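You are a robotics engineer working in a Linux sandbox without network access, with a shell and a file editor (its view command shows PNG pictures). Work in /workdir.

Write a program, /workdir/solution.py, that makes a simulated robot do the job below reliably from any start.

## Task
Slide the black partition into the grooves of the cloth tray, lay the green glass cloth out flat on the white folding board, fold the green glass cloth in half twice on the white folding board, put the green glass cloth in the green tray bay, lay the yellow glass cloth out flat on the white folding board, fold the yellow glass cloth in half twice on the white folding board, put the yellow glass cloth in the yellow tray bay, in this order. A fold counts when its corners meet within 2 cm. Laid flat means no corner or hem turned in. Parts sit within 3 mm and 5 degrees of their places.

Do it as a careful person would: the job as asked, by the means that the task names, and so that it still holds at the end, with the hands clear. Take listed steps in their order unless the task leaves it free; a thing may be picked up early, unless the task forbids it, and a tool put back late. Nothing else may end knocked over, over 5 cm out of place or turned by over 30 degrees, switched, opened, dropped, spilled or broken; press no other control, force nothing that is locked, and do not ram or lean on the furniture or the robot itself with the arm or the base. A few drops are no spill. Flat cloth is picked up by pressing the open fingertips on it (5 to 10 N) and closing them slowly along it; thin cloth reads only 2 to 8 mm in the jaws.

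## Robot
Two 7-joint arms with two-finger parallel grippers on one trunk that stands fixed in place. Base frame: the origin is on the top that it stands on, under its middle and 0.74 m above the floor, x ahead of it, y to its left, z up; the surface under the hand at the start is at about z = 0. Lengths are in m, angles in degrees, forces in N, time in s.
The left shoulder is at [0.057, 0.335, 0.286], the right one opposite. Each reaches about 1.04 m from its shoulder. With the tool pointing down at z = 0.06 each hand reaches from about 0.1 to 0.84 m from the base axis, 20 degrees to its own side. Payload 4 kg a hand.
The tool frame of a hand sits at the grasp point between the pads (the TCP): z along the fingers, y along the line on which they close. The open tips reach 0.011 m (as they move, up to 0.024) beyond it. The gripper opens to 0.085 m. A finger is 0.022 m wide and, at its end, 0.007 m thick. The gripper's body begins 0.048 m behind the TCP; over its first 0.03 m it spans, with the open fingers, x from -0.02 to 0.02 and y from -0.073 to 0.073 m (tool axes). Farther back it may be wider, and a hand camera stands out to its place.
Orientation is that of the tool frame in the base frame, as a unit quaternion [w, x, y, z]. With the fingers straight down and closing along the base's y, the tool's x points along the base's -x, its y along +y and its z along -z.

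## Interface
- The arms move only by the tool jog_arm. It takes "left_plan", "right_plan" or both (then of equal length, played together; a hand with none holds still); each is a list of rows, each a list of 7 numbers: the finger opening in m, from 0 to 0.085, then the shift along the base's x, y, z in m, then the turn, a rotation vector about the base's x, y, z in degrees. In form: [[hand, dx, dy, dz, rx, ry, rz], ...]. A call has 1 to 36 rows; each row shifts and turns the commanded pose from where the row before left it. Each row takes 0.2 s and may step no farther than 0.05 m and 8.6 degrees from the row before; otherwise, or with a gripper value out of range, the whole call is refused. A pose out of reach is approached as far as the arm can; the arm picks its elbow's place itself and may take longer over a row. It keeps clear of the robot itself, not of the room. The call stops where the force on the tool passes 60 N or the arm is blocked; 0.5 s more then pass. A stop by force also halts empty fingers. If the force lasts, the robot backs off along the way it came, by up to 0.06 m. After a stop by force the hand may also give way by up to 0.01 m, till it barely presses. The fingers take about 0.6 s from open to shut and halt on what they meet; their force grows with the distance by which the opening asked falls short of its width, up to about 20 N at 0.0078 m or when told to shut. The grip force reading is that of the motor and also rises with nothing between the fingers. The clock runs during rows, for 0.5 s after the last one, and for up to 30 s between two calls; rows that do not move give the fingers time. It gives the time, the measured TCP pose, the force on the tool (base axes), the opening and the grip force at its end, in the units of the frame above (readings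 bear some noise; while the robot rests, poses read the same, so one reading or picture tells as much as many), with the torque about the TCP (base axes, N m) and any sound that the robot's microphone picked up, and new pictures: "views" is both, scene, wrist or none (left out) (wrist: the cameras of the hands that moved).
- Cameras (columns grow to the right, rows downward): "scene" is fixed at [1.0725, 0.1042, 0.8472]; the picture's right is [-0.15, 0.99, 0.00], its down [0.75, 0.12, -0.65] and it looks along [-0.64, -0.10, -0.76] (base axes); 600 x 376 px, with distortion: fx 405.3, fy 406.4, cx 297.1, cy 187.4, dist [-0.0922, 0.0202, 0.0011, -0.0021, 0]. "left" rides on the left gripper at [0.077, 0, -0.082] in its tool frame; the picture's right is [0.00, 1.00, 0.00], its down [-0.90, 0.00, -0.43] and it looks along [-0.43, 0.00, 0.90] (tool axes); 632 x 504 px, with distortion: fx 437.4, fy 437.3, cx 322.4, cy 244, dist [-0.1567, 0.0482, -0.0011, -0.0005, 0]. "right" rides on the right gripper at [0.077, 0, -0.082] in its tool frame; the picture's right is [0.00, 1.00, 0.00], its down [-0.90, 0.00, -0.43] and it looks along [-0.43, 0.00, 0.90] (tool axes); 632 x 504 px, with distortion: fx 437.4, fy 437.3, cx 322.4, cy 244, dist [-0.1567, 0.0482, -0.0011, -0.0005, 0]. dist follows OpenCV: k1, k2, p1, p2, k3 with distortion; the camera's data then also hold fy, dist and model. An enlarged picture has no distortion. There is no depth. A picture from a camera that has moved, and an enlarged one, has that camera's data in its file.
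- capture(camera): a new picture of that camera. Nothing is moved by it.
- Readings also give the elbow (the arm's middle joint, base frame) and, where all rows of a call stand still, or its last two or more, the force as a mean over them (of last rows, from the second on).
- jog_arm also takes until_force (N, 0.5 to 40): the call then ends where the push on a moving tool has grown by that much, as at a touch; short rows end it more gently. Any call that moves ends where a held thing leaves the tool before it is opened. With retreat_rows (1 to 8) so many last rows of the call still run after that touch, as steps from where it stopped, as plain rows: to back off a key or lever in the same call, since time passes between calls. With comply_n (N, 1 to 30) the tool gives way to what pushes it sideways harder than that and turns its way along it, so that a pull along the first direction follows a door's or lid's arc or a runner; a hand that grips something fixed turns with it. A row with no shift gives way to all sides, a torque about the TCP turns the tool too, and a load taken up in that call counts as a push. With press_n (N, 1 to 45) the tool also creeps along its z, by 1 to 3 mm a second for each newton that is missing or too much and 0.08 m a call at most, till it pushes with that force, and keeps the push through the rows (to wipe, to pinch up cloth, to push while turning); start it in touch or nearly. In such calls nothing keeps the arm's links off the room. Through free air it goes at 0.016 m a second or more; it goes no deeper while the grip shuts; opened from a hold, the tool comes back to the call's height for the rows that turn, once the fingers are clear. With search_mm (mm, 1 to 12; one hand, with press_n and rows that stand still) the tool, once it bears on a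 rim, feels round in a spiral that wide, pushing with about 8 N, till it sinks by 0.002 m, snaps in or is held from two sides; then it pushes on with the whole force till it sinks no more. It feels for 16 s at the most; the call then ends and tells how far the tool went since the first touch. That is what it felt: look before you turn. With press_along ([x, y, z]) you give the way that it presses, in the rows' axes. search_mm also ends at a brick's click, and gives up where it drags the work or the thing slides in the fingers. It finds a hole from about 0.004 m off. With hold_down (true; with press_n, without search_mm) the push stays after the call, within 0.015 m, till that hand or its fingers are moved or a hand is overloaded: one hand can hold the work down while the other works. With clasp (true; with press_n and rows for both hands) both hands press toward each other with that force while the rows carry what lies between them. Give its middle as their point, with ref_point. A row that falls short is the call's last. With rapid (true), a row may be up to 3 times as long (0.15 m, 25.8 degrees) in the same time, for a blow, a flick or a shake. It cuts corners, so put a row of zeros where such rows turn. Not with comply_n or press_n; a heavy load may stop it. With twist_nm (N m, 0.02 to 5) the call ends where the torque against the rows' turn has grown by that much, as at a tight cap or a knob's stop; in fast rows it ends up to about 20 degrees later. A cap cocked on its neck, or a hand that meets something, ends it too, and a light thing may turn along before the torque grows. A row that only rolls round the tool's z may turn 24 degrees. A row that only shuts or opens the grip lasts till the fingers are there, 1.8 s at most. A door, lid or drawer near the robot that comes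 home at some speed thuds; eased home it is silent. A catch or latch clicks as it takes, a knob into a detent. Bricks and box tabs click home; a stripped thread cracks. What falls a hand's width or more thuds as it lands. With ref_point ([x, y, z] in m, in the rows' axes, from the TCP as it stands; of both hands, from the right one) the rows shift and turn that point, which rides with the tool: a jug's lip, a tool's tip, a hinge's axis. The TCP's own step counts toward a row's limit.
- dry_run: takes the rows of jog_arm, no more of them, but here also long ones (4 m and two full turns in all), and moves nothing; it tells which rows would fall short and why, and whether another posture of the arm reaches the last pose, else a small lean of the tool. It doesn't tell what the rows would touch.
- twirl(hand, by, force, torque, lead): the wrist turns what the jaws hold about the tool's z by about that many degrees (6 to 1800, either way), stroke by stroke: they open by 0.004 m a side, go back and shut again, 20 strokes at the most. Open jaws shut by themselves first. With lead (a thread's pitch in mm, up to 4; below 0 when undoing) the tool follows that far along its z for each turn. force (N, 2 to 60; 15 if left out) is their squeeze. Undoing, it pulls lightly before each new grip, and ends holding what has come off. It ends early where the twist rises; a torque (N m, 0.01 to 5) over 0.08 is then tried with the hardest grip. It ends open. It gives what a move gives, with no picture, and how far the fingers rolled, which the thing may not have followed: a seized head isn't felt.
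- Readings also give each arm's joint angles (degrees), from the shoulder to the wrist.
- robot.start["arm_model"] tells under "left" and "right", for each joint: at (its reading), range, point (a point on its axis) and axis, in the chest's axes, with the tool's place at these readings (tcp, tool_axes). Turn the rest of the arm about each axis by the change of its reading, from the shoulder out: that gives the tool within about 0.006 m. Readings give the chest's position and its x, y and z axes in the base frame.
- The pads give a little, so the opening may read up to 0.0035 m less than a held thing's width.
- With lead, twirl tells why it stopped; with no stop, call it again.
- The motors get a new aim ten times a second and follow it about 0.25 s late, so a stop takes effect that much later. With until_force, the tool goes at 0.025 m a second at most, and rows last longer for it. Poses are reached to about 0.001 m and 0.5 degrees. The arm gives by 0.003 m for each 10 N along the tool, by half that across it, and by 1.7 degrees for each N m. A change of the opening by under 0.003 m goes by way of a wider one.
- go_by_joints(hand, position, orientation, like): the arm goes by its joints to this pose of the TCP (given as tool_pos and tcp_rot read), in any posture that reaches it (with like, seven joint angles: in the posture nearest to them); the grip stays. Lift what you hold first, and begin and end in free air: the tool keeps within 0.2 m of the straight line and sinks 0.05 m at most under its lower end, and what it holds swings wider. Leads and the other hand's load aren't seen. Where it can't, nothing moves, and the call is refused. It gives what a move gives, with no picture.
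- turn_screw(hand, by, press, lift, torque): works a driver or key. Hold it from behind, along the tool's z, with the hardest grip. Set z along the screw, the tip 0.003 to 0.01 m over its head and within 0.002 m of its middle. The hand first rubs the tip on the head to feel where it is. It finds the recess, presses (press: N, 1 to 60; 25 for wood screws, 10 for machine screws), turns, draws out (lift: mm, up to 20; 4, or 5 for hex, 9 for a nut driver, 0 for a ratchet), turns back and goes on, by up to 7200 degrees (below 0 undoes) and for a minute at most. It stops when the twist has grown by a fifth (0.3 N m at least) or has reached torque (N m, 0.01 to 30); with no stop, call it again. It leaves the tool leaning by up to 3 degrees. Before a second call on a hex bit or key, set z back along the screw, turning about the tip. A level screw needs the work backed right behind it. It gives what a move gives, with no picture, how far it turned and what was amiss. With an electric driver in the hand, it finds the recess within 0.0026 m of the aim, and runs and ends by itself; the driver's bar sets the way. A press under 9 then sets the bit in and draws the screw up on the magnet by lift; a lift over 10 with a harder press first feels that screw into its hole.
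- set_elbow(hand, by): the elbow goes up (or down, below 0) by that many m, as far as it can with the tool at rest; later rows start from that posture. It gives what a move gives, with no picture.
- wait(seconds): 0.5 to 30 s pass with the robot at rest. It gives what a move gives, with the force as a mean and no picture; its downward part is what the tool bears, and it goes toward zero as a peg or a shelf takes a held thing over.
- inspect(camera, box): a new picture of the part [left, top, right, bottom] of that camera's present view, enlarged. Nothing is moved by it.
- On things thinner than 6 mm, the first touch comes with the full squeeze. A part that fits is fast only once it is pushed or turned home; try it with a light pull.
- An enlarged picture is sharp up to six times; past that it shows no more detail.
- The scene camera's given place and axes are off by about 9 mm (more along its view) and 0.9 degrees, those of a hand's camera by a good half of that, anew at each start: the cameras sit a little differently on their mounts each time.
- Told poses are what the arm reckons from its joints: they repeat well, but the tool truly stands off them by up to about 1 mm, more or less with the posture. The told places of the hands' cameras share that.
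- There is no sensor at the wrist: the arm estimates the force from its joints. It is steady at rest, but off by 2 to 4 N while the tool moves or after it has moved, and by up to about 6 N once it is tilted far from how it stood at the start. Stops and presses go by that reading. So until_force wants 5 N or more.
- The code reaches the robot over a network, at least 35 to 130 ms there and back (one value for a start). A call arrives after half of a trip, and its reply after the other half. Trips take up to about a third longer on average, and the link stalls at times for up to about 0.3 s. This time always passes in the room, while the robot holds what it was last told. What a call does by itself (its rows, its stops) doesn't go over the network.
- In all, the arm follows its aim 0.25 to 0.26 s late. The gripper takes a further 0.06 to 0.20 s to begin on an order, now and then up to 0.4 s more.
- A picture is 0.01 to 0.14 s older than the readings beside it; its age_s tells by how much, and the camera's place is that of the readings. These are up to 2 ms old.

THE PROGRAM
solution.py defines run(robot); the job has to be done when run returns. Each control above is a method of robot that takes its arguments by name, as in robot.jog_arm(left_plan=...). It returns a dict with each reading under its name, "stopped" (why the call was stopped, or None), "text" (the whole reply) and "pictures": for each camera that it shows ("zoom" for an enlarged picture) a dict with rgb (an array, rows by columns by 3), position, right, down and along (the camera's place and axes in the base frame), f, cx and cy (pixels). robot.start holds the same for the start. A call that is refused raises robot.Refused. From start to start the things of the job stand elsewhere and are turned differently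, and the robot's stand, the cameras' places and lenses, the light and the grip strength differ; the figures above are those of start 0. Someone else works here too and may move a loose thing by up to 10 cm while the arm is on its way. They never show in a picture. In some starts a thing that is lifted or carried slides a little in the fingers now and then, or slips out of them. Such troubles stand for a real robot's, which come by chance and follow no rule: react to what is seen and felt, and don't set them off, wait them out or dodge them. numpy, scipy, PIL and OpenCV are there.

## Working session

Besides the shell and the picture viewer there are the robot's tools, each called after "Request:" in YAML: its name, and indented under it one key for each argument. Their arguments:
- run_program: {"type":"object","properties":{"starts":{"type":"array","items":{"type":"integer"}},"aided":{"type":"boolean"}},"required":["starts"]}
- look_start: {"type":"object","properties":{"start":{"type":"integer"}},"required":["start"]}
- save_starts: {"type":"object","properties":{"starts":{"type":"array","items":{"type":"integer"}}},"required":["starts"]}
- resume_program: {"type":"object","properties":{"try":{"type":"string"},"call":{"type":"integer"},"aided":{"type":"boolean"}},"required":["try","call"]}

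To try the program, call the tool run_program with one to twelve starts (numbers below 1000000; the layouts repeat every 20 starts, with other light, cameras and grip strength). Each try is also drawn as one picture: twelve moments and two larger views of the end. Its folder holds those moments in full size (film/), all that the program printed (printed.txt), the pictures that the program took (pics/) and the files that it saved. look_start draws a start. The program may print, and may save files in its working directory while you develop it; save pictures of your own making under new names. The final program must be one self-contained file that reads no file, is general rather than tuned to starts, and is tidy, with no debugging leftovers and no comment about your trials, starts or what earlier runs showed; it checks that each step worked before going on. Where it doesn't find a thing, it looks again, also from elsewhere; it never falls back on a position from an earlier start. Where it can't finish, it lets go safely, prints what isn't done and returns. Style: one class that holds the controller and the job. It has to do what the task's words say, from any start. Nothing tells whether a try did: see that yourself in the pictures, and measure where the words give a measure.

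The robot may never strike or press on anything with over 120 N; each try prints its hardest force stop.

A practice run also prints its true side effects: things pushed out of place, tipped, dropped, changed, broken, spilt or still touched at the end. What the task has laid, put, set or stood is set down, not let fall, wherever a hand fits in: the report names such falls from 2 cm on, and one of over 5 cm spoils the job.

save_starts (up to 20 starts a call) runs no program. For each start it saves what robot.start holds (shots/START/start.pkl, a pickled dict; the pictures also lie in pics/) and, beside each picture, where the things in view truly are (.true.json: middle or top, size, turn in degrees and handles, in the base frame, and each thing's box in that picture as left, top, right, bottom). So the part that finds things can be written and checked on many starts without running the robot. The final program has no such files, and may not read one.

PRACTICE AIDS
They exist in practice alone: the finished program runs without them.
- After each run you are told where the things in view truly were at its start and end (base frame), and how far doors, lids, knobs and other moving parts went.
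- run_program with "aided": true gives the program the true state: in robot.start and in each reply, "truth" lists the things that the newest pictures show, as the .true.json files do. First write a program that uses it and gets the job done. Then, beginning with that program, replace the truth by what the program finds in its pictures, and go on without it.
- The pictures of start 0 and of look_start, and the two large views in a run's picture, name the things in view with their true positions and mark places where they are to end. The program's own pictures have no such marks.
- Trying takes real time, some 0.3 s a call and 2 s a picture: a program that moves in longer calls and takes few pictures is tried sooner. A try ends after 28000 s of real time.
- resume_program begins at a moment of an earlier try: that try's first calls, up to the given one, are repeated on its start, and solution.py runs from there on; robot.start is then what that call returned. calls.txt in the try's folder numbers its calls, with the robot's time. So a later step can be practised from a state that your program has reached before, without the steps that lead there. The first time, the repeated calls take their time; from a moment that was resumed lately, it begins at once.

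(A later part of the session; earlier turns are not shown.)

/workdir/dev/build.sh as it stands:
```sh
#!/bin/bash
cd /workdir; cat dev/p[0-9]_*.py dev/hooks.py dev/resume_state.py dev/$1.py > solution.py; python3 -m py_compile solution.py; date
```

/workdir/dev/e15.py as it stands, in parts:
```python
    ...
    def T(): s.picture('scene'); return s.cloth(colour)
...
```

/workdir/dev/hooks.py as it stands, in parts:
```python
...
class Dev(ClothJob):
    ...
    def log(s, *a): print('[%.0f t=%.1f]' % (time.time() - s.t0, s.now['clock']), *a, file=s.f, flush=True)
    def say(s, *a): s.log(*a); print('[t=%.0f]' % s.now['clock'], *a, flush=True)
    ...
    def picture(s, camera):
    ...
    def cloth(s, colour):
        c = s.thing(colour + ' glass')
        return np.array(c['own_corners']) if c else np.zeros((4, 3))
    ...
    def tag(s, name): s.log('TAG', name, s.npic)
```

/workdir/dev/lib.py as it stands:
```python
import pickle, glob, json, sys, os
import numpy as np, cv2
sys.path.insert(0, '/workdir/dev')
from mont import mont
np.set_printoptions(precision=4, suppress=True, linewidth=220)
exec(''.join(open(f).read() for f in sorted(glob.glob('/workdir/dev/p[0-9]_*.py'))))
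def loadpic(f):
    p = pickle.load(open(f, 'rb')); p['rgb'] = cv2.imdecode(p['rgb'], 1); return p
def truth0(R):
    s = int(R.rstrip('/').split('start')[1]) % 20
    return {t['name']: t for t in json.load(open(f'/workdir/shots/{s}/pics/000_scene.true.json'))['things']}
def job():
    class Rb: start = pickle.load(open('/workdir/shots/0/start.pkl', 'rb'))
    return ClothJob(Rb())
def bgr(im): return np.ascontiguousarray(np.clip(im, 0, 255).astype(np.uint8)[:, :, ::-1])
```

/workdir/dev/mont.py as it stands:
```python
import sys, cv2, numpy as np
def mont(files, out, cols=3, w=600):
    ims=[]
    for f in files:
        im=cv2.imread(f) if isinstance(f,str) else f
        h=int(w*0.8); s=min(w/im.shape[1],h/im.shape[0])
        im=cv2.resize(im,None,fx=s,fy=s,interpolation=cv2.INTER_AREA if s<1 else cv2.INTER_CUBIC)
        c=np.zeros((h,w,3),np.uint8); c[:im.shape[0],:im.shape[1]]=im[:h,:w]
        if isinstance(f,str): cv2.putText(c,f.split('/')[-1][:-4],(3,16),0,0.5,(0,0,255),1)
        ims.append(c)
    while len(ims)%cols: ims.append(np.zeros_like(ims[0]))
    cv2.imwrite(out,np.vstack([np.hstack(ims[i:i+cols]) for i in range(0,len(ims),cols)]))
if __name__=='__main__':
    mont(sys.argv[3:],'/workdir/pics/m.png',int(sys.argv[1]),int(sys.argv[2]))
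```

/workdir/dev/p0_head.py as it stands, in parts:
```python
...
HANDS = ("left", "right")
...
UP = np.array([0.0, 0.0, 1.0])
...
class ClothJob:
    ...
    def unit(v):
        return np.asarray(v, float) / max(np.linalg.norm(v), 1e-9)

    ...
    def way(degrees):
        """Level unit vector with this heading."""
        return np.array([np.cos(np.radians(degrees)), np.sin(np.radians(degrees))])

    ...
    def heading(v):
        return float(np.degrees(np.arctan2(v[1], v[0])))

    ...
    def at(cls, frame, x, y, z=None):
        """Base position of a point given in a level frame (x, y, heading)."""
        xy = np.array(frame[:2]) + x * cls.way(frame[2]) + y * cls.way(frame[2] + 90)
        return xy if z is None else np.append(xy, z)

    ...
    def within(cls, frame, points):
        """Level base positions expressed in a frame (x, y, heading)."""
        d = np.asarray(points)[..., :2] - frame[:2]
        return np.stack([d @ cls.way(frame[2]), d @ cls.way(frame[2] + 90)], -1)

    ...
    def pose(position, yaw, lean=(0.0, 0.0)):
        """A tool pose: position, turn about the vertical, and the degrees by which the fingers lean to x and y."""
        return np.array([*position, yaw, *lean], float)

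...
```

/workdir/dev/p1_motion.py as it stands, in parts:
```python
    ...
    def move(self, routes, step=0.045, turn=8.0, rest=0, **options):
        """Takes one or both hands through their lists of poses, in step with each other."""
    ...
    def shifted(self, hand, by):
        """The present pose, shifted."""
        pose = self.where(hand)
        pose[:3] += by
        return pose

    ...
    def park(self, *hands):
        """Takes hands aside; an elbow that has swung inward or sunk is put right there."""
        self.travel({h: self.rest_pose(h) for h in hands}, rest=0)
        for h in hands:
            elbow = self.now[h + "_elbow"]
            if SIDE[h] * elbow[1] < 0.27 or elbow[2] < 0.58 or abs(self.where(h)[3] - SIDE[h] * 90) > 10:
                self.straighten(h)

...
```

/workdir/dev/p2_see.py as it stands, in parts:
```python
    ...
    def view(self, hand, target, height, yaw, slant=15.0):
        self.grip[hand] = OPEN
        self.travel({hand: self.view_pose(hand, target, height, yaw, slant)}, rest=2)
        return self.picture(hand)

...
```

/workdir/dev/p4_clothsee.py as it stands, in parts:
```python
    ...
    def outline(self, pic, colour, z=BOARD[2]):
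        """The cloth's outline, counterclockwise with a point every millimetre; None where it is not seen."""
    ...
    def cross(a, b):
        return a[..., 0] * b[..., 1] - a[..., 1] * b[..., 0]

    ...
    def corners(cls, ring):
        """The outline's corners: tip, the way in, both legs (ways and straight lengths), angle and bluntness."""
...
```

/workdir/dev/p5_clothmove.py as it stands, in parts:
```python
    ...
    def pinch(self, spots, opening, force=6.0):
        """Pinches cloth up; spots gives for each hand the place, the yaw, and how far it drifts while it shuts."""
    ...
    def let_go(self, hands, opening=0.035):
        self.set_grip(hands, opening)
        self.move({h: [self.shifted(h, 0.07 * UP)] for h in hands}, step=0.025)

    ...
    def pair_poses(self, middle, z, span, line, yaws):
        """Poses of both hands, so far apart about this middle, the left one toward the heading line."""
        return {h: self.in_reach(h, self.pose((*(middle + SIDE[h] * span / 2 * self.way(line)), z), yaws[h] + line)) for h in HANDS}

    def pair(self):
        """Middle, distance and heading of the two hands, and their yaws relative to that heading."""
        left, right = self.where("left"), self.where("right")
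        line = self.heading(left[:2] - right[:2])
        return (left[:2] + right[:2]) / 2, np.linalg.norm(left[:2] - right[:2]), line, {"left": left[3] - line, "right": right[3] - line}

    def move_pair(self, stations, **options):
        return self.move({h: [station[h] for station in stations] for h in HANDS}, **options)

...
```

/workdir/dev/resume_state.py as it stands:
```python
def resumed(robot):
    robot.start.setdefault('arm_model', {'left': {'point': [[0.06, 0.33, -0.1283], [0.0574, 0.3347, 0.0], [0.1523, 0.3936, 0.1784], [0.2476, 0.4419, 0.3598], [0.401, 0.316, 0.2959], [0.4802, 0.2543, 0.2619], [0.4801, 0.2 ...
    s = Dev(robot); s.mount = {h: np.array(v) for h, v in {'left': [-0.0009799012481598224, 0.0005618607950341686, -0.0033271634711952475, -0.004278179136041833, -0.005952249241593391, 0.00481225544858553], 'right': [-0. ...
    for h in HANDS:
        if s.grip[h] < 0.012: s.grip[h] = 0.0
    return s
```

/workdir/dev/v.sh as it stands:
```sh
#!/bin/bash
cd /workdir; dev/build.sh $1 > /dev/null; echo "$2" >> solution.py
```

View /workdir/pics/m.png

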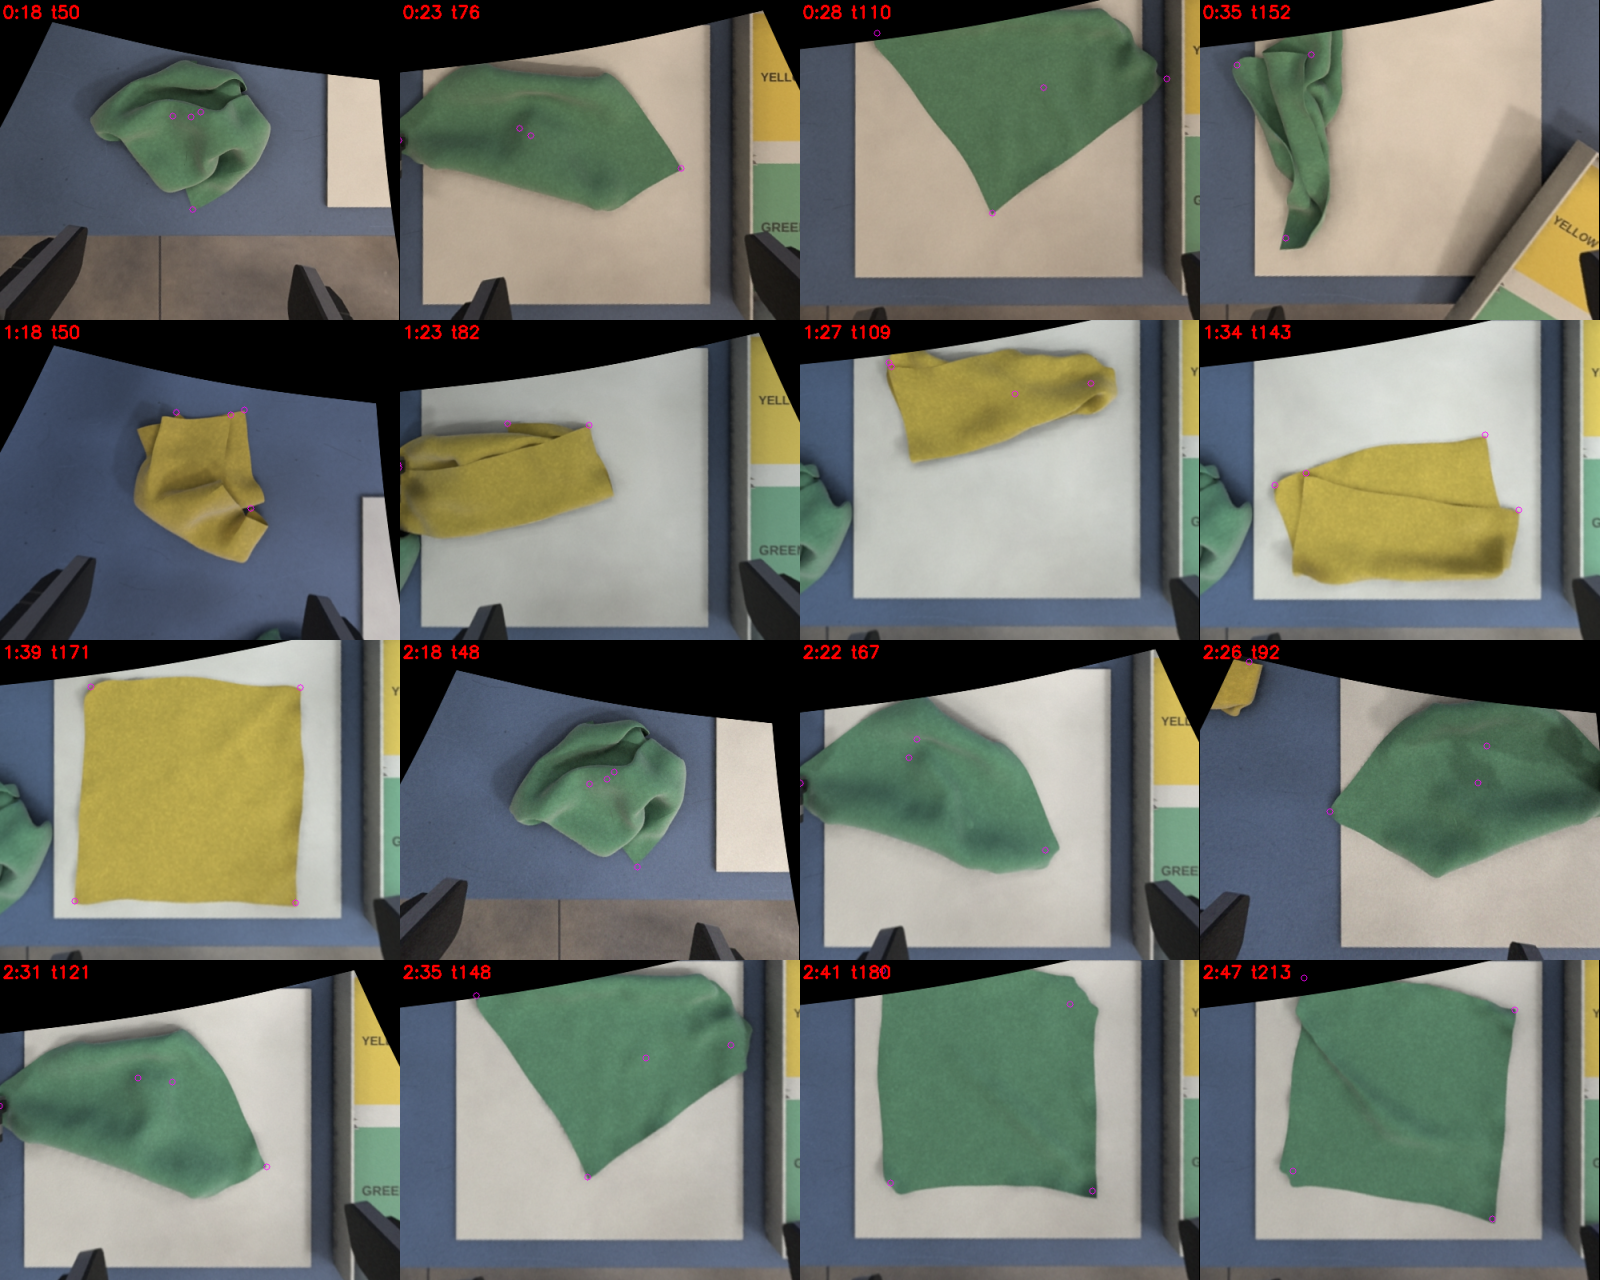

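View /workdir/start0/pics/000_scene.png

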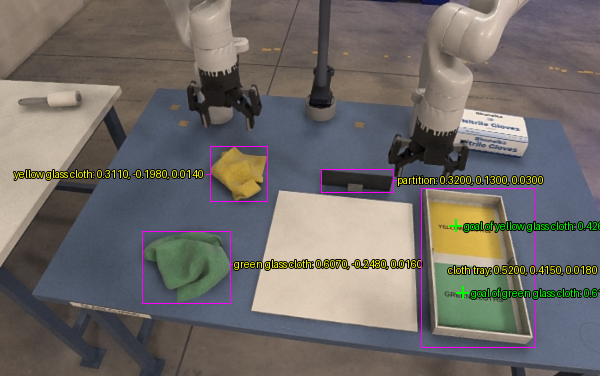

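```bash
cd /workdir/runs; for r in 017 018 019 020 021 022 023; do echo "== $r"; cut -c1-220 ${r}_start1/printed.txt | head -24; done; cat ../dev/e13.py ../dev/e14.py; cd ../dev; python3 tags.py 5 380 rel 017_start1 018_start1
```

```text
== 017
[t=189] (0.05, 7, 5, 0.001) dt 8.1 [0.0024, 0.0027] L [ 41 -17] R [ 21 -17] back [2 3 3 3]
[t=204] (0.05, 4, 5, 0.001) dt 8.0 [0.0027, 0.0027] L [ 23 -19] R [ 19 -23] back [ 21   3  19 -11]
[t=218] (0.05, 7, 1, 0) dt 6.2 [0.0049, 0.0032] L [ 27 -18] R [21 -2] back [  0 -16   2  -1]
[t=233] (0.04, 7, 4, 0.001) dt 7.7 [0.0043, 0.0024] L [  5 -13] R [  7 -27] back [  5   9   7 -23]
[t=250] (0.06, 7, 6, 0.001) dt 8.7 [0.0041, 0.0043] L [ 32 -19] R [ 28 -22] back [ 9  2 -3  7]
[t=266] (0.05, 10, 5, 0.001) dt 8.0 [0.0024, 0.0032] L [  0 -19] R [  0 -16] back [  0 -10   0   4]
[t=281] (0.05, 7, 5, 0) dt 8.8 [0.0041, 0.0041] L [8 0] R [11  0] back [-15   0 -10   0]
== 018
[t=185] pinch [0.0024, 0.0027]
[t=187] lengths [84, 108, 98, 112]
[t=199] fold1 [[-78, 27, -2], [-26, 32, 10]] [[ 0.577 -0.025  0.006]
 [ 0.568  0.241  0.008]
 [ 0.49   0.268  0.006]
 [ 0.551  0.007  0.016]]
[t=214] pinch 0.0041
[t=224] fold2 [[-16, -50, 0], [-77, -57, 0], [-35, -27, 1]] [[0.614 0.066 0.006]
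 [0.63  0.116 0.006]
 [0.553 0.059 0.006]
 [0.595 0.089 0.007]]
[t=231] pinch 0.0032
[t=242] bay [[1, -39, 0], [-65, -52, 0], [-29, -24, 0]] [[0.495 0.335 0.005]
 [0.494 0.374 0.005]
 [0.429 0.322 0.005]
 [0.465 0.35  0.005]]
== 019
[t=180] 0.0505 [0.5576 0.2128 0.0278] [0.7 1.1 1.2] [0. 1.]
[t=181] 0.0505 [0.5577 0.2129 0.0275] [-0.6  1.   5.1] [0. 1.]
[t=183] 0.0392 [0.5587 0.2129 0.0291] [1.8 0.3 5.9] [ 5. -3.]
[t=184] 0.0297 [0.5583 0.2128 0.03  ] [2.1 0.  5.3] [ 9. -9.]
[t=186] 0.02 [0.5582 0.213  0.0311] [ 1.4 -0.8  4.5] [ 13. -15.]
[t=187] 0.0027 [0.558  0.2132 0.0316] [2.  1.3 5.7] [ 52. -20.]
[t=188] 0.0027 [0.5574 0.2133 0.0494] [ 0.8  1.1 -1.5] [ 49. -20.]
[t=190] 0.0027 [0.5578 0.2129 0.0797] [ 0.5 -0.1 -0.8] [ 60. -38.]
== 020
[t=186] (0.05, 6, 0.008, 3) dt 7.3 [0.0027, 0.0076] L [ 18 -16] R [ 23 -24] back [ 0  6 15 -5]
[t=199] (0.05, 6, 0.03, 3) dt 7.4 [0.0081, 0.0024] L [ 24 -19] R [17 -6] back [0 1 7 7]
[t=213] (0.036, 6, 0.018, 3) dt 7.4 [0.0027, 0.0035] L [ 19 -18] R [ 32 -23] back [ 2 -1 14 -4]
[t=226] (0.036, 6, 0.008, 2) dt 6.9 [0.0027, 0.0027] L [ 19 -15] R [-15 -10] back [  4   1 -16   3]
[t=237] (0.05, 6, 0.018, 3) dt 3.6 [0.0024, 0.0127] L [ 19 -16] R [ 10 -16] back [2 6 7 4]
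[t=255] (0.065, 6, 0.018, 3) dt 12.2 [0.0032, 0.0124] L [ 36 -32] R [ 10 -24] back [12 -4  0 -3]
[t=264] (0.028, 6, 0.012, 2) dt 3.1 [0.0024, 0.0019] L [14 -8] R [ -7 -32] back [ -1   4 -15 -30]
[t=274] (0.05, 6, 0.008, 3) dt 3.5 [0.0024, 0.0097] L [ 18 -13] R [25  3] back [-8  1 -1  2]
== 021
[t=182] across pinch [0.0027, 0.0032]
[t=201] reach [188. 178. 187. 178.] z [4. 2. 0. 0.] 0.91
[t=209] across pinch [0.0027, 0.0019]
[t=225] reach [189. 182. 188. 175.] z [6. 6. 5. 0.] 0.94
== 022
[t=181] side pinch [0.0016, 0.0024]
[t=198] reach [183. 181. 191. 172.] z [0. 4. 2. 0.] 0.91
[t=208] side pinch [0.0011, 0.0016]
[t=225] reach [175. 160. 138. 152.] z [0. 5. 0. 0.] 0.81
== 023
[t=180] along pinch [0.0024, 0.0016]
[t=196] reach [196. 185. 196. 178.] z [0. 2. 0. 0.] 0.97
[t=205] lead pinch [0.0032, 0.0024]
[t=222] reach [170. 169. 177. 146.] z [1. 1. 0. 0.] 0.79
def run(robot):
    s = resumed(robot); colour = 'yellow'
    def T(): s.picture('scene'); return s.cloth(colour)
    c = T()
    for n, (w, force, inset, rows) in enumerate(TR):
        c0 = c; ml, mr = (c[1] + c[2])[:2] / 2, (c[0] + c[3])[:2] / 2; u = s.unit(ml - mr); hd = s.heading(u); ex = s.way(hd - 90)
        down = {'left': s.pose((*(ml - inset * u), 0.008 + s.tip_length(w)), hd), 'right': s.pose((*(mr + inset * u), 0.008 + s.tip_length(w)), hd - 180)}
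        s.grip = {h: w for h in HANDS}
        s.travel({h: p + [0, 0, 0.03, 0, 0, 0] for h, p in down.items()}, height=0.06); s.move({h: [p] for h, p in down.items()}, step=0.02)
        t = s.now['clock']
        s.jog({h: [[w] + [0] * 6] * 2 + [[w * k / rows, 0, 0, 0, 0, 0, 0] for k in range(rows - 1, -1, -1)] for h in HANDS}, press_n=force)
        t = s.now['clock'] - t; o = [s.now[h + '_opening'] for h in HANDS]
        for h in HANDS: s.picture(h); s.tag('rel'); s.pressed[h] = force
        c = s.cloth(colour); d1 = np.round((c - c0)[:, :2] @ ex * 1000).astype(int)
        s.jog({h: [[w * k / 2, 0, 0, 0, 0, 0, 0] for k in range(1, 3)] + [[w + 0.008, 0, 0, 0, 0, 0, 0]] for h in HANDS}, press_n=7)
        s.grip = {h: w + 0.008 for h in HANDS}; s.pressed = {h: 7 for h in HANDS}
        s.move({h: [s.shifted(h, 0.03 * UP)] for h in HANDS}); c = T()
        d2 = np.round((c - c0)[:, :2] @ ex * 1000).astype(int)
        s.say((w, force, inset, rows), 'dt %.1f' % t, o, 'L', d1[[2, 1]], 'R', d1[[3, 0]], 'back', d2[[2, 1, 3, 0]])
def run(robot):
    s = resumed(robot); colour = 'yellow'
    def T(): s.picture('scene'); return s.cloth(colour)
    c0 = c = T(); w = 0.05
    ml, mr = (c[1] + c[2])[:2] / 2, (c[0] + c[3])[:2] / 2; u = s.unit(ml - mr); hd = s.heading(u)
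    down = s.pose((*(ml - 0.018 * u), 0.008 + s.tip_length(w)), hd); s.grip['left'] = w
    s.travel({'left': down + [0, 0, 0.04, 0, 0, 0]}, height=0.07)
    s.travel({'right': s.pose((0.556, 0.03, 0.05), -270, (0, 45))})
    def shot():
        p = s.picture('right'); s.tag('rel'); q = s.project(p, s.where('left')[:3] - 0.015 * UP)
        s.log('at', q); s.say(s.now['left_opening'], s.where('left')[:3], s.force('left'), np.round((s.cloth(colour) - c0)[[2, 1], 0] * 1000))
    s.move({'left': [down]}, step=0.02); shot()
    s.jog({'left': [[w] + [0] * 6] * 3}, press_n=5); shot()
    for o in (0.04, 0.03, 0.02, 0.0):
        s.jog({'left': [[o] + [0] * 6]}, press_n=5); shot()
    s.grip['left'] = 0; s.pressed['left'] = 5
    s.move({'left': [s.shifted('left', 0.02 * UP)]}); shot()
    s.move({'left': [s.shifted('left', 0.03 * UP)]}); shot()
```

View /workdir/pics/m.png

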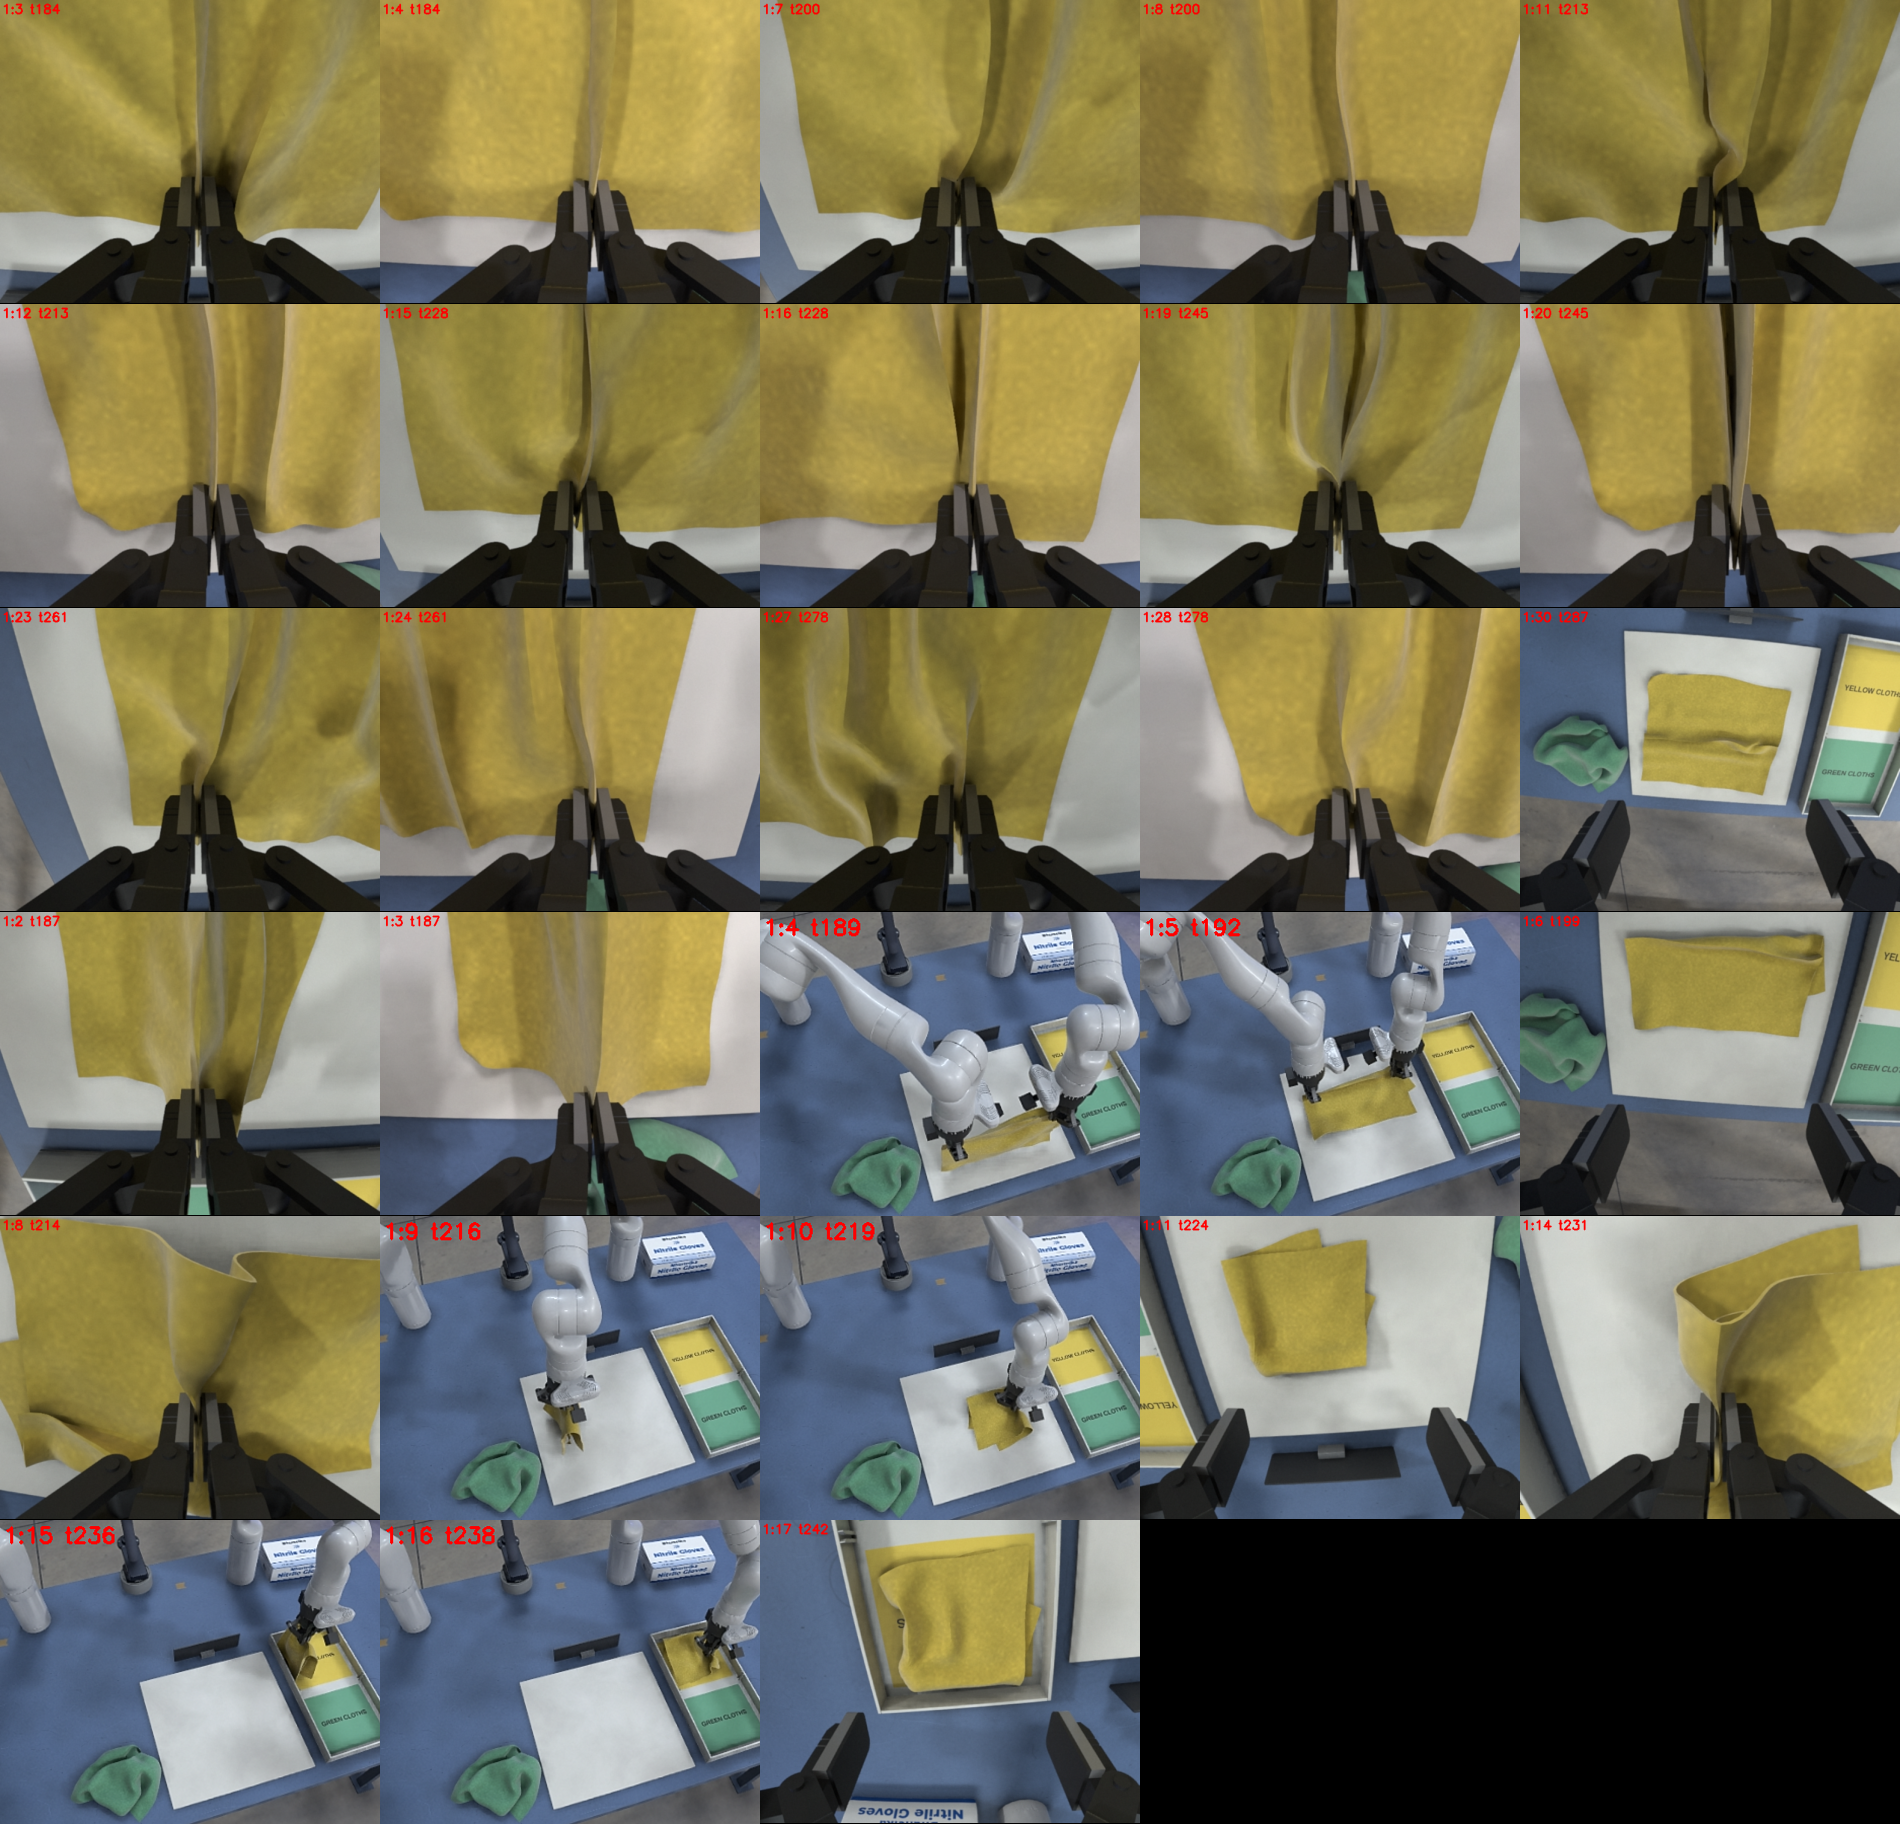

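```bash
cd /workdir/dev; cat >> p4_clothsee.py <<'EOF'
    @classmethod
    def quad(cls, ring):
        """For a four-sided outline: where its sides meet (counterclockwise), and how far the cloth falls short of each place."""
        box = cv2.boxPoints(cv2.minAreaRect(ring.astype(np.float32)))
        tips = []
        for k in np.sort([np.linalg.norm(ring - corner, axis=1).argmin() for corner in box]):
            sides = [ring[(k + sense * np.arange(18, 60)) % len(ring)] for sense in (1, -1)]
            legs = [cls.unit(side[21:].mean(0) - side[:21].mean(0)) for side in sides]
            tips.append(sides[0].mean(0) + legs[0] * cls.cross(sides[1].mean(0) - sides[0].mean(0), legs[1]) / max(cls.cross(*legs), 0.5))
        return np.array(tips), np.array([np.linalg.norm(ring - tip, axis=1).min() for tip in tips])

EOF
cat > t.py <<'EOF'
from lib import *
J = job()
for R in sys.argv[1:]:
    R = '/workdir/runs/' + R
    for l in open(R + '/log.txt'):
        if ' TAG look' not in l: continue
        p = loadpic(R + '/p%03d.pkl' % int(l.split()[-1])); J.board, J.tray = p['board'], p['tray']
        for t in p['truth']:
            if t.get('lies_open', 0) > 0.75:
                ring = J.outline(p, t['name'].split()[0], 0.0065); q, short = J.quad(ring); T = np.array(t['own_corners'])
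                k = [np.linalg.norm(T[:, :2] - c, axis=1).argmin() for c in q]
                print(R[-10:], l.split()[-1], t['lies_open'], 'area %.3f' % (cv2.contourArea(ring.astype(np.float32)) / 0.27**2), 'sides', np.round(np.linalg.norm(q - np.roll(q, -1, 0), axis=1) * 1000), 'short', np.round(short * 1000), 'err', np.round(np.linalg.norm(T[k, :2] - q, axis=1) * 1000), 'z', np.round(T[k, 2] * 1000), [round(c.merit, 2) for c in J.corners(ring)[:4]])
EOF
python3 t.py 013_start{1,2,3,4,5} 02{1,2,3}_start1; python3 tags.py 3 600 look 02{1,3}_start1
```

```text
013_start1 39 1.0 area 1.005 sides [278. 272. 272. 267.] short [13.  4.  2.  3.] err [11.  3.  4.  4.] z [6. 6. 8. 6.] [np.float64(0.97), np.float64(0.76), np.float64(0.68)]
013_start2 41 0.97 area 0.936 sides [251. 265. 272. 261.] short [ 0. 16.  3. 17.] err [32. 19.  9. 40.] z [ 9.  6. 22.  6.] [np.float64(0.8), np.float64(0.7), np.float64(0.05), np.float64(0.01)]
013_start2 47 0.96 area 0.953 sides [230. 272. 264. 274.] short [ 4. 13.  0.  1.] err [29. 22.  3.  2.] z [ 6.  6. 15.  6.] [np.float64(0.69), np.float64(0.55), np.float64(0.15), np.float64(0.12)]
013_start3 36 0.97 area 0.982 sides [253. 272. 266. 271.] short [ 1.  3.  1. 11.] err [16.  6.  5. 10.] z [ 6. 17. 22.  8.] [np.float64(0.99), np.float64(0.88), np.float64(0.1)]
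013_start3 41 0.98 area 0.988 sides [276. 270. 264. 254.] short [ 2.  1. 10.  1.] err [1. 5. 8. 5.] z [18. 16.  7.  6.] [np.float64(0.99), np.float64(0.6), np.float64(0.58), np.float64(0.02)]
013_start4 33 0.87 area 0.880 sides [209. 283. 280. 262.] short [ 4.  9. 28.  1.] err [12. 10. 42.  1.] z [6. 6. 6. 8.] [np.float64(1.0), np.float64(0.81), np.float64(0.3), np.float64(0.04)]
013_start4 38 0.97 area 0.970 sides [261. 270. 265. 269.] short [3. 9. 4. 8.] err [17.  8.  4.  8.] z [6. 6. 6. 6.] [np.float64(1.0), np.float64(0.61), np.float64(0.18), np.float64(0.14)]
021_start1 3 0.91 area 0.901 sides [250. 272. 252. 269.] short [9. 1. 9. 1.] err [6. 2. 7. 4.] z [ 6. 10.  8.  6.] [np.float64(0.9), np.float64(0.8), np.float64(0.67), np.float64(0.66)]
021_start1 5 0.94 area 0.926 sides [244. 269. 255. 266.] short [6. 1. 2. 1.] err [5. 2. 5. 3.] z [ 6. 12. 12. 11.] [np.float64(0.89), np.float64(0.85), np.float64(0.72), np.float64(0.28)]
022_start1 3 0.91 area 0.894 sides [235. 262. 257. 271.] short [10.  2.  1.  2.] err [7. 3. 4. 3.] z [ 6.  6. 10.  8.] [np.float64(0.96), np.float64(0.93), np.float64(0.81), np.float64(0.81)]
022_start1 5 0.81 area 0.773 sides [197. 270. 194. 247.] short [6. 2. 2. 1.] err [30.  3.  6. 32.] z [ 6.  6. 11.  6.] [np.float64(0.85), np.float64(0.62), np.float64(0.39), np.float64(0.04)]
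023_start1 3 0.97 area 0.954 sides [255. 265. 262. 272.] short [9. 1. 3. 2.] err [ 6.  4. 10.  3.] z [6. 6. 8. 6.] [np.float64(0.97), np.float64(0.76), np.float64(0.73), np.float64(0.57)]
023_start1 5 0.79 area 0.753 sides [213. 278. 221. 261.] short [13. 28.  4.  0.] err [22. 26. 10.  8.] z [6. 7. 7. 6.] [np.float64(0.87), np.float64(0.46), np.float64(0.42), np.float64(0.42)]
```

View /workdir/pics/m.png

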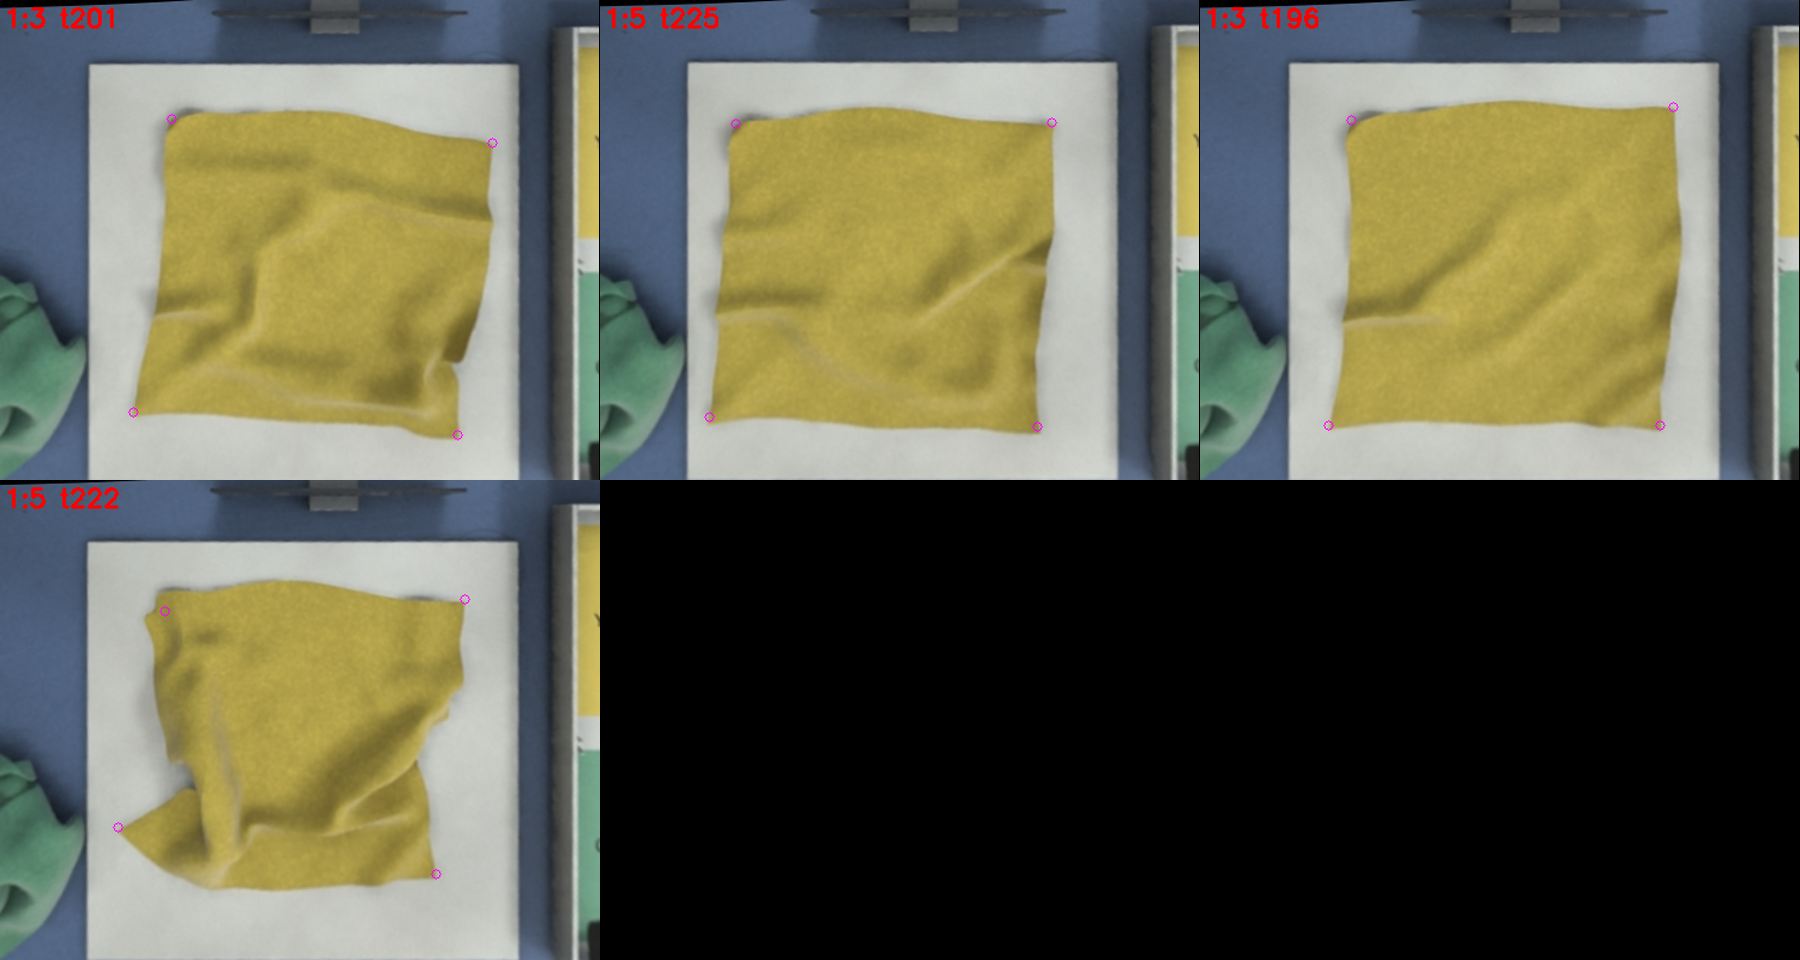

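```bash
cd /workdir/dev; cat > e16.py <<'EOF'
def run(robot):
    s = resumed(robot); colour = 'yellow'
    def gaps(pairs):
        c = s.cloth(colour); return [np.round((c[a] - c[b]) * 1000).astype(int).tolist() for a, b in pairs]
    def scene(): s.picture('scene'); s.tag('rel')
    def look():
        s.park('right'); p = s.view('left', s.board[:2], 0.5, 5, 21); s.tag('look')
        ring = s.outline(p, colour, 0.0065); q, short = s.quad(ring)
        s.say('quad', np.round(np.linalg.norm(q - np.roll(q, -1, 0), axis=1) * 1000), np.round(short * 1000))
        return ring, np.roll(q, -int(np.argmax(q @ [1, -1])), 0)
    def ends(hand, place, u, band):
        p = s.picture(hand); s.tag('rel'); ring = s.outline(p, colour, 0.0065)
        loc = s.within(np.array([*place, s.heading(u)]), ring)
        out = []
        for lo, hi in band:
            x = loc[(loc[:, 1] > lo) & (loc[:, 1] < hi), 0]
            out.append(np.round(np.array([np.median(x[x < 0]), np.median(x[x > 0])]) * 1000))
        return out
    ring, q = look()     # q: far-right, far-left, near-left, near-right
    ml, mr = (q[1] + q[2]) / 2, (q[0] + q[3]) / 2; u = s.unit(ml - mr); hd = s.heading(u); Z = np.zeros(2)
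    loc = s.within(np.array([*(ml + mr) / 2, hd]), ring); x = loc[np.abs(loc[:, 1]) < 0.02, 0]
    ml, mr = (ml + mr) / 2 + u * (np.median(x[x > 0]) - IN1), (ml + mr) / 2 + u * (np.median(x[x < 0]) + IN1)
    s.pinch({'left': (ml, hd, Z), 'right': (mr, hd - 180, Z)}, W1); s.say('pinch', [s.now[h + '_opening'] for h in HANDS])
    s.move({h: [s.shifted(h, 0.025 * UP)] for h in HANDS}, rest=1)
    s.say('ends', ends('left', ml, s.way(hd - 90), [(-0.04, -0.015)]), ends('right', mr, s.way(hd - 90), [(0.015, 0.04)]))
    mid, span, line, yaws = s.pair(); top = 0.03 + 0.135 - 0.017
    P = lambda x, z: s.pair_poses(s.at(s.board, x, 0), z, span, 90, yaws)
    s.move_pair([s.pair_poses(mid, top - 0.02, span, line, yaws), P(0.10, top + 0.015)], step=0.03, rest=2); scene()
    s.move_pair([P(0.04, top - 0.02), P(-0.02, top - 0.06), P(-0.06, 0.045), P(-0.075, 0.035)], step=0.025)
    s.let_go(HANDS, 0.03)
    ring, q = look(); s.say('fold1', gaps(((2, 1), (3, 0))))
    far, near = (q[0] + q[1]) / 2, (q[2] + q[3]) / 2; u = s.unit(q[1] + q[2] - q[0] - q[3]); n = s.way(s.heading(u) - 90)
    place = (far + near) / 2 + n * OFF2; yaw = s.heading(u) + 90
    s.pinch({'left': (place, yaw, Z)}, W2); s.say('pinch', s.now['left_opening']); s.picture('left'); s.tag('rel')
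    s.move({'left': [s.shifted('left', 0.025 * UP)]}, rest=1)
    s.say('ends', ends('left', place, u, [(-0.05, -0.035), (-0.025, -0.01)]))
    P = lambda y, z: s.pose(s.at(s.board, 0, y, z), 180)
    s.move({'left': [s.pose((*place, top - 0.02), yaw), P(-0.10, top + 0.015)]}, step=0.03, rest=2); scene()
    s.move({'left': [P(-0.04, top - 0.02), P(0.02, top - 0.06), P(0.06, 0.05), P(0.075, 0.038)]}, step=0.025)
    s.let_go(['left'], 0.03)
    ring, q = look(); s.say('fold2', gaps(((0, 1), (2, 1), (3, 1))))
EOF
./v.sh e16 "W1, IN1, W2, OFF2 = 0.036, 0.014, 0.038, 0.0"
```

```text
(no output)
```

Request:
resume_program:
  try: "013_start1"
  call: 110
  aided: true

```text
start 1: the program ran to its end; ended at 231 s after 33 calls; force stops 0; side effects: none; picture: runs/024_start1/film.png
truly, at the start (base frame, m): partition middle [0.32, 0.13, 0.03], turned 90.0 degrees; green glass cloth middle [0.609, -0.178, 0.016], its own corners [[0.603, -0.2, 0.001], [0.715, -0.158, 0.001], [0.601, -0.176, 0.003], [0.593, -0.166, 0.003]], 36% lying open; white folding board top [0.535, 0.105, 0.005], turned 90.0 degrees; green tray bay top [0.614, 0.415, 0.004], turned 90.0 degrees; yellow glass cloth middle [0.338, -0.277, 0.014], its own corners [[0.258, -0.239, 0.003], [0.375, -0.214, 0.001], [0.255, -0.307, 0.001], [0.252, -0.222, 0.001]], 30% lying open; yellow tray bay top [0.426, 0.415, 0.004], turned 90.0 degrees; cloth tray middle [0.52, 0.415, 0.018], turned 90.0 degrees
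truly, at the end (base frame, m): partition middle [0.32, 0.13, 0.03], turned 90.0 degrees; green glass cloth middle [0.609, -0.178, 0.016], its own corners [[0.603, -0.2, 0.001], [0.715, -0.158, 0.001], [0.601, -0.176, 0.003], [0.593, -0.166, 0.003]], 36% lying open; white folding board top [0.535, 0.105, 0.005], turned 90.0 degrees; green tray bay top [0.614, 0.415, 0.004], turned 90.0 degrees; yellow glass cloth middle [0.528, 0.113, 0.016], its own corners [[0.63, 0.053, 0.006], [0.562, 0.049, 0.006], [0.548, 0.053, 0.006], [0.466, 0.049, 0.006]], 33% lying open; yellow tray bay top [0.426, 0.415, 0.004], turned 90.0 degrees
[t=174] quad [278. 272. 270. 267.] [13.  5.  0.  3.]
[t=188] pinch [0.0032, 0.0]
  return _methods._mean(a, axis=axis, dtype=dtype,
  ret = ret.dtype.type(ret / rcount)
[t=189] ends [array([nan, 59.])] [array([-129.,  113.])]
[t=202] quad [173. 260. 122. 218.] [5. 4. 2. 8.]
[t=202] fold1 [[-7, 14, -8], [-242, 24, 0]]
[t=216] pinch 0.0024
[t=218] ends [array([-111.,   18.]), array([-72.,  11.])]
[t=231] quad [173. 155. 143. 142.] [ 6. 43.  0.  4.]
[t=231] fold2 [[68, 4, 0], [-14, 4, 0], [-96, 0, 0]]
```

```bash
cd /workdir/dev; python3 tags.py 4 480 rel,look 024_start1
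```

```text
(no output)
```

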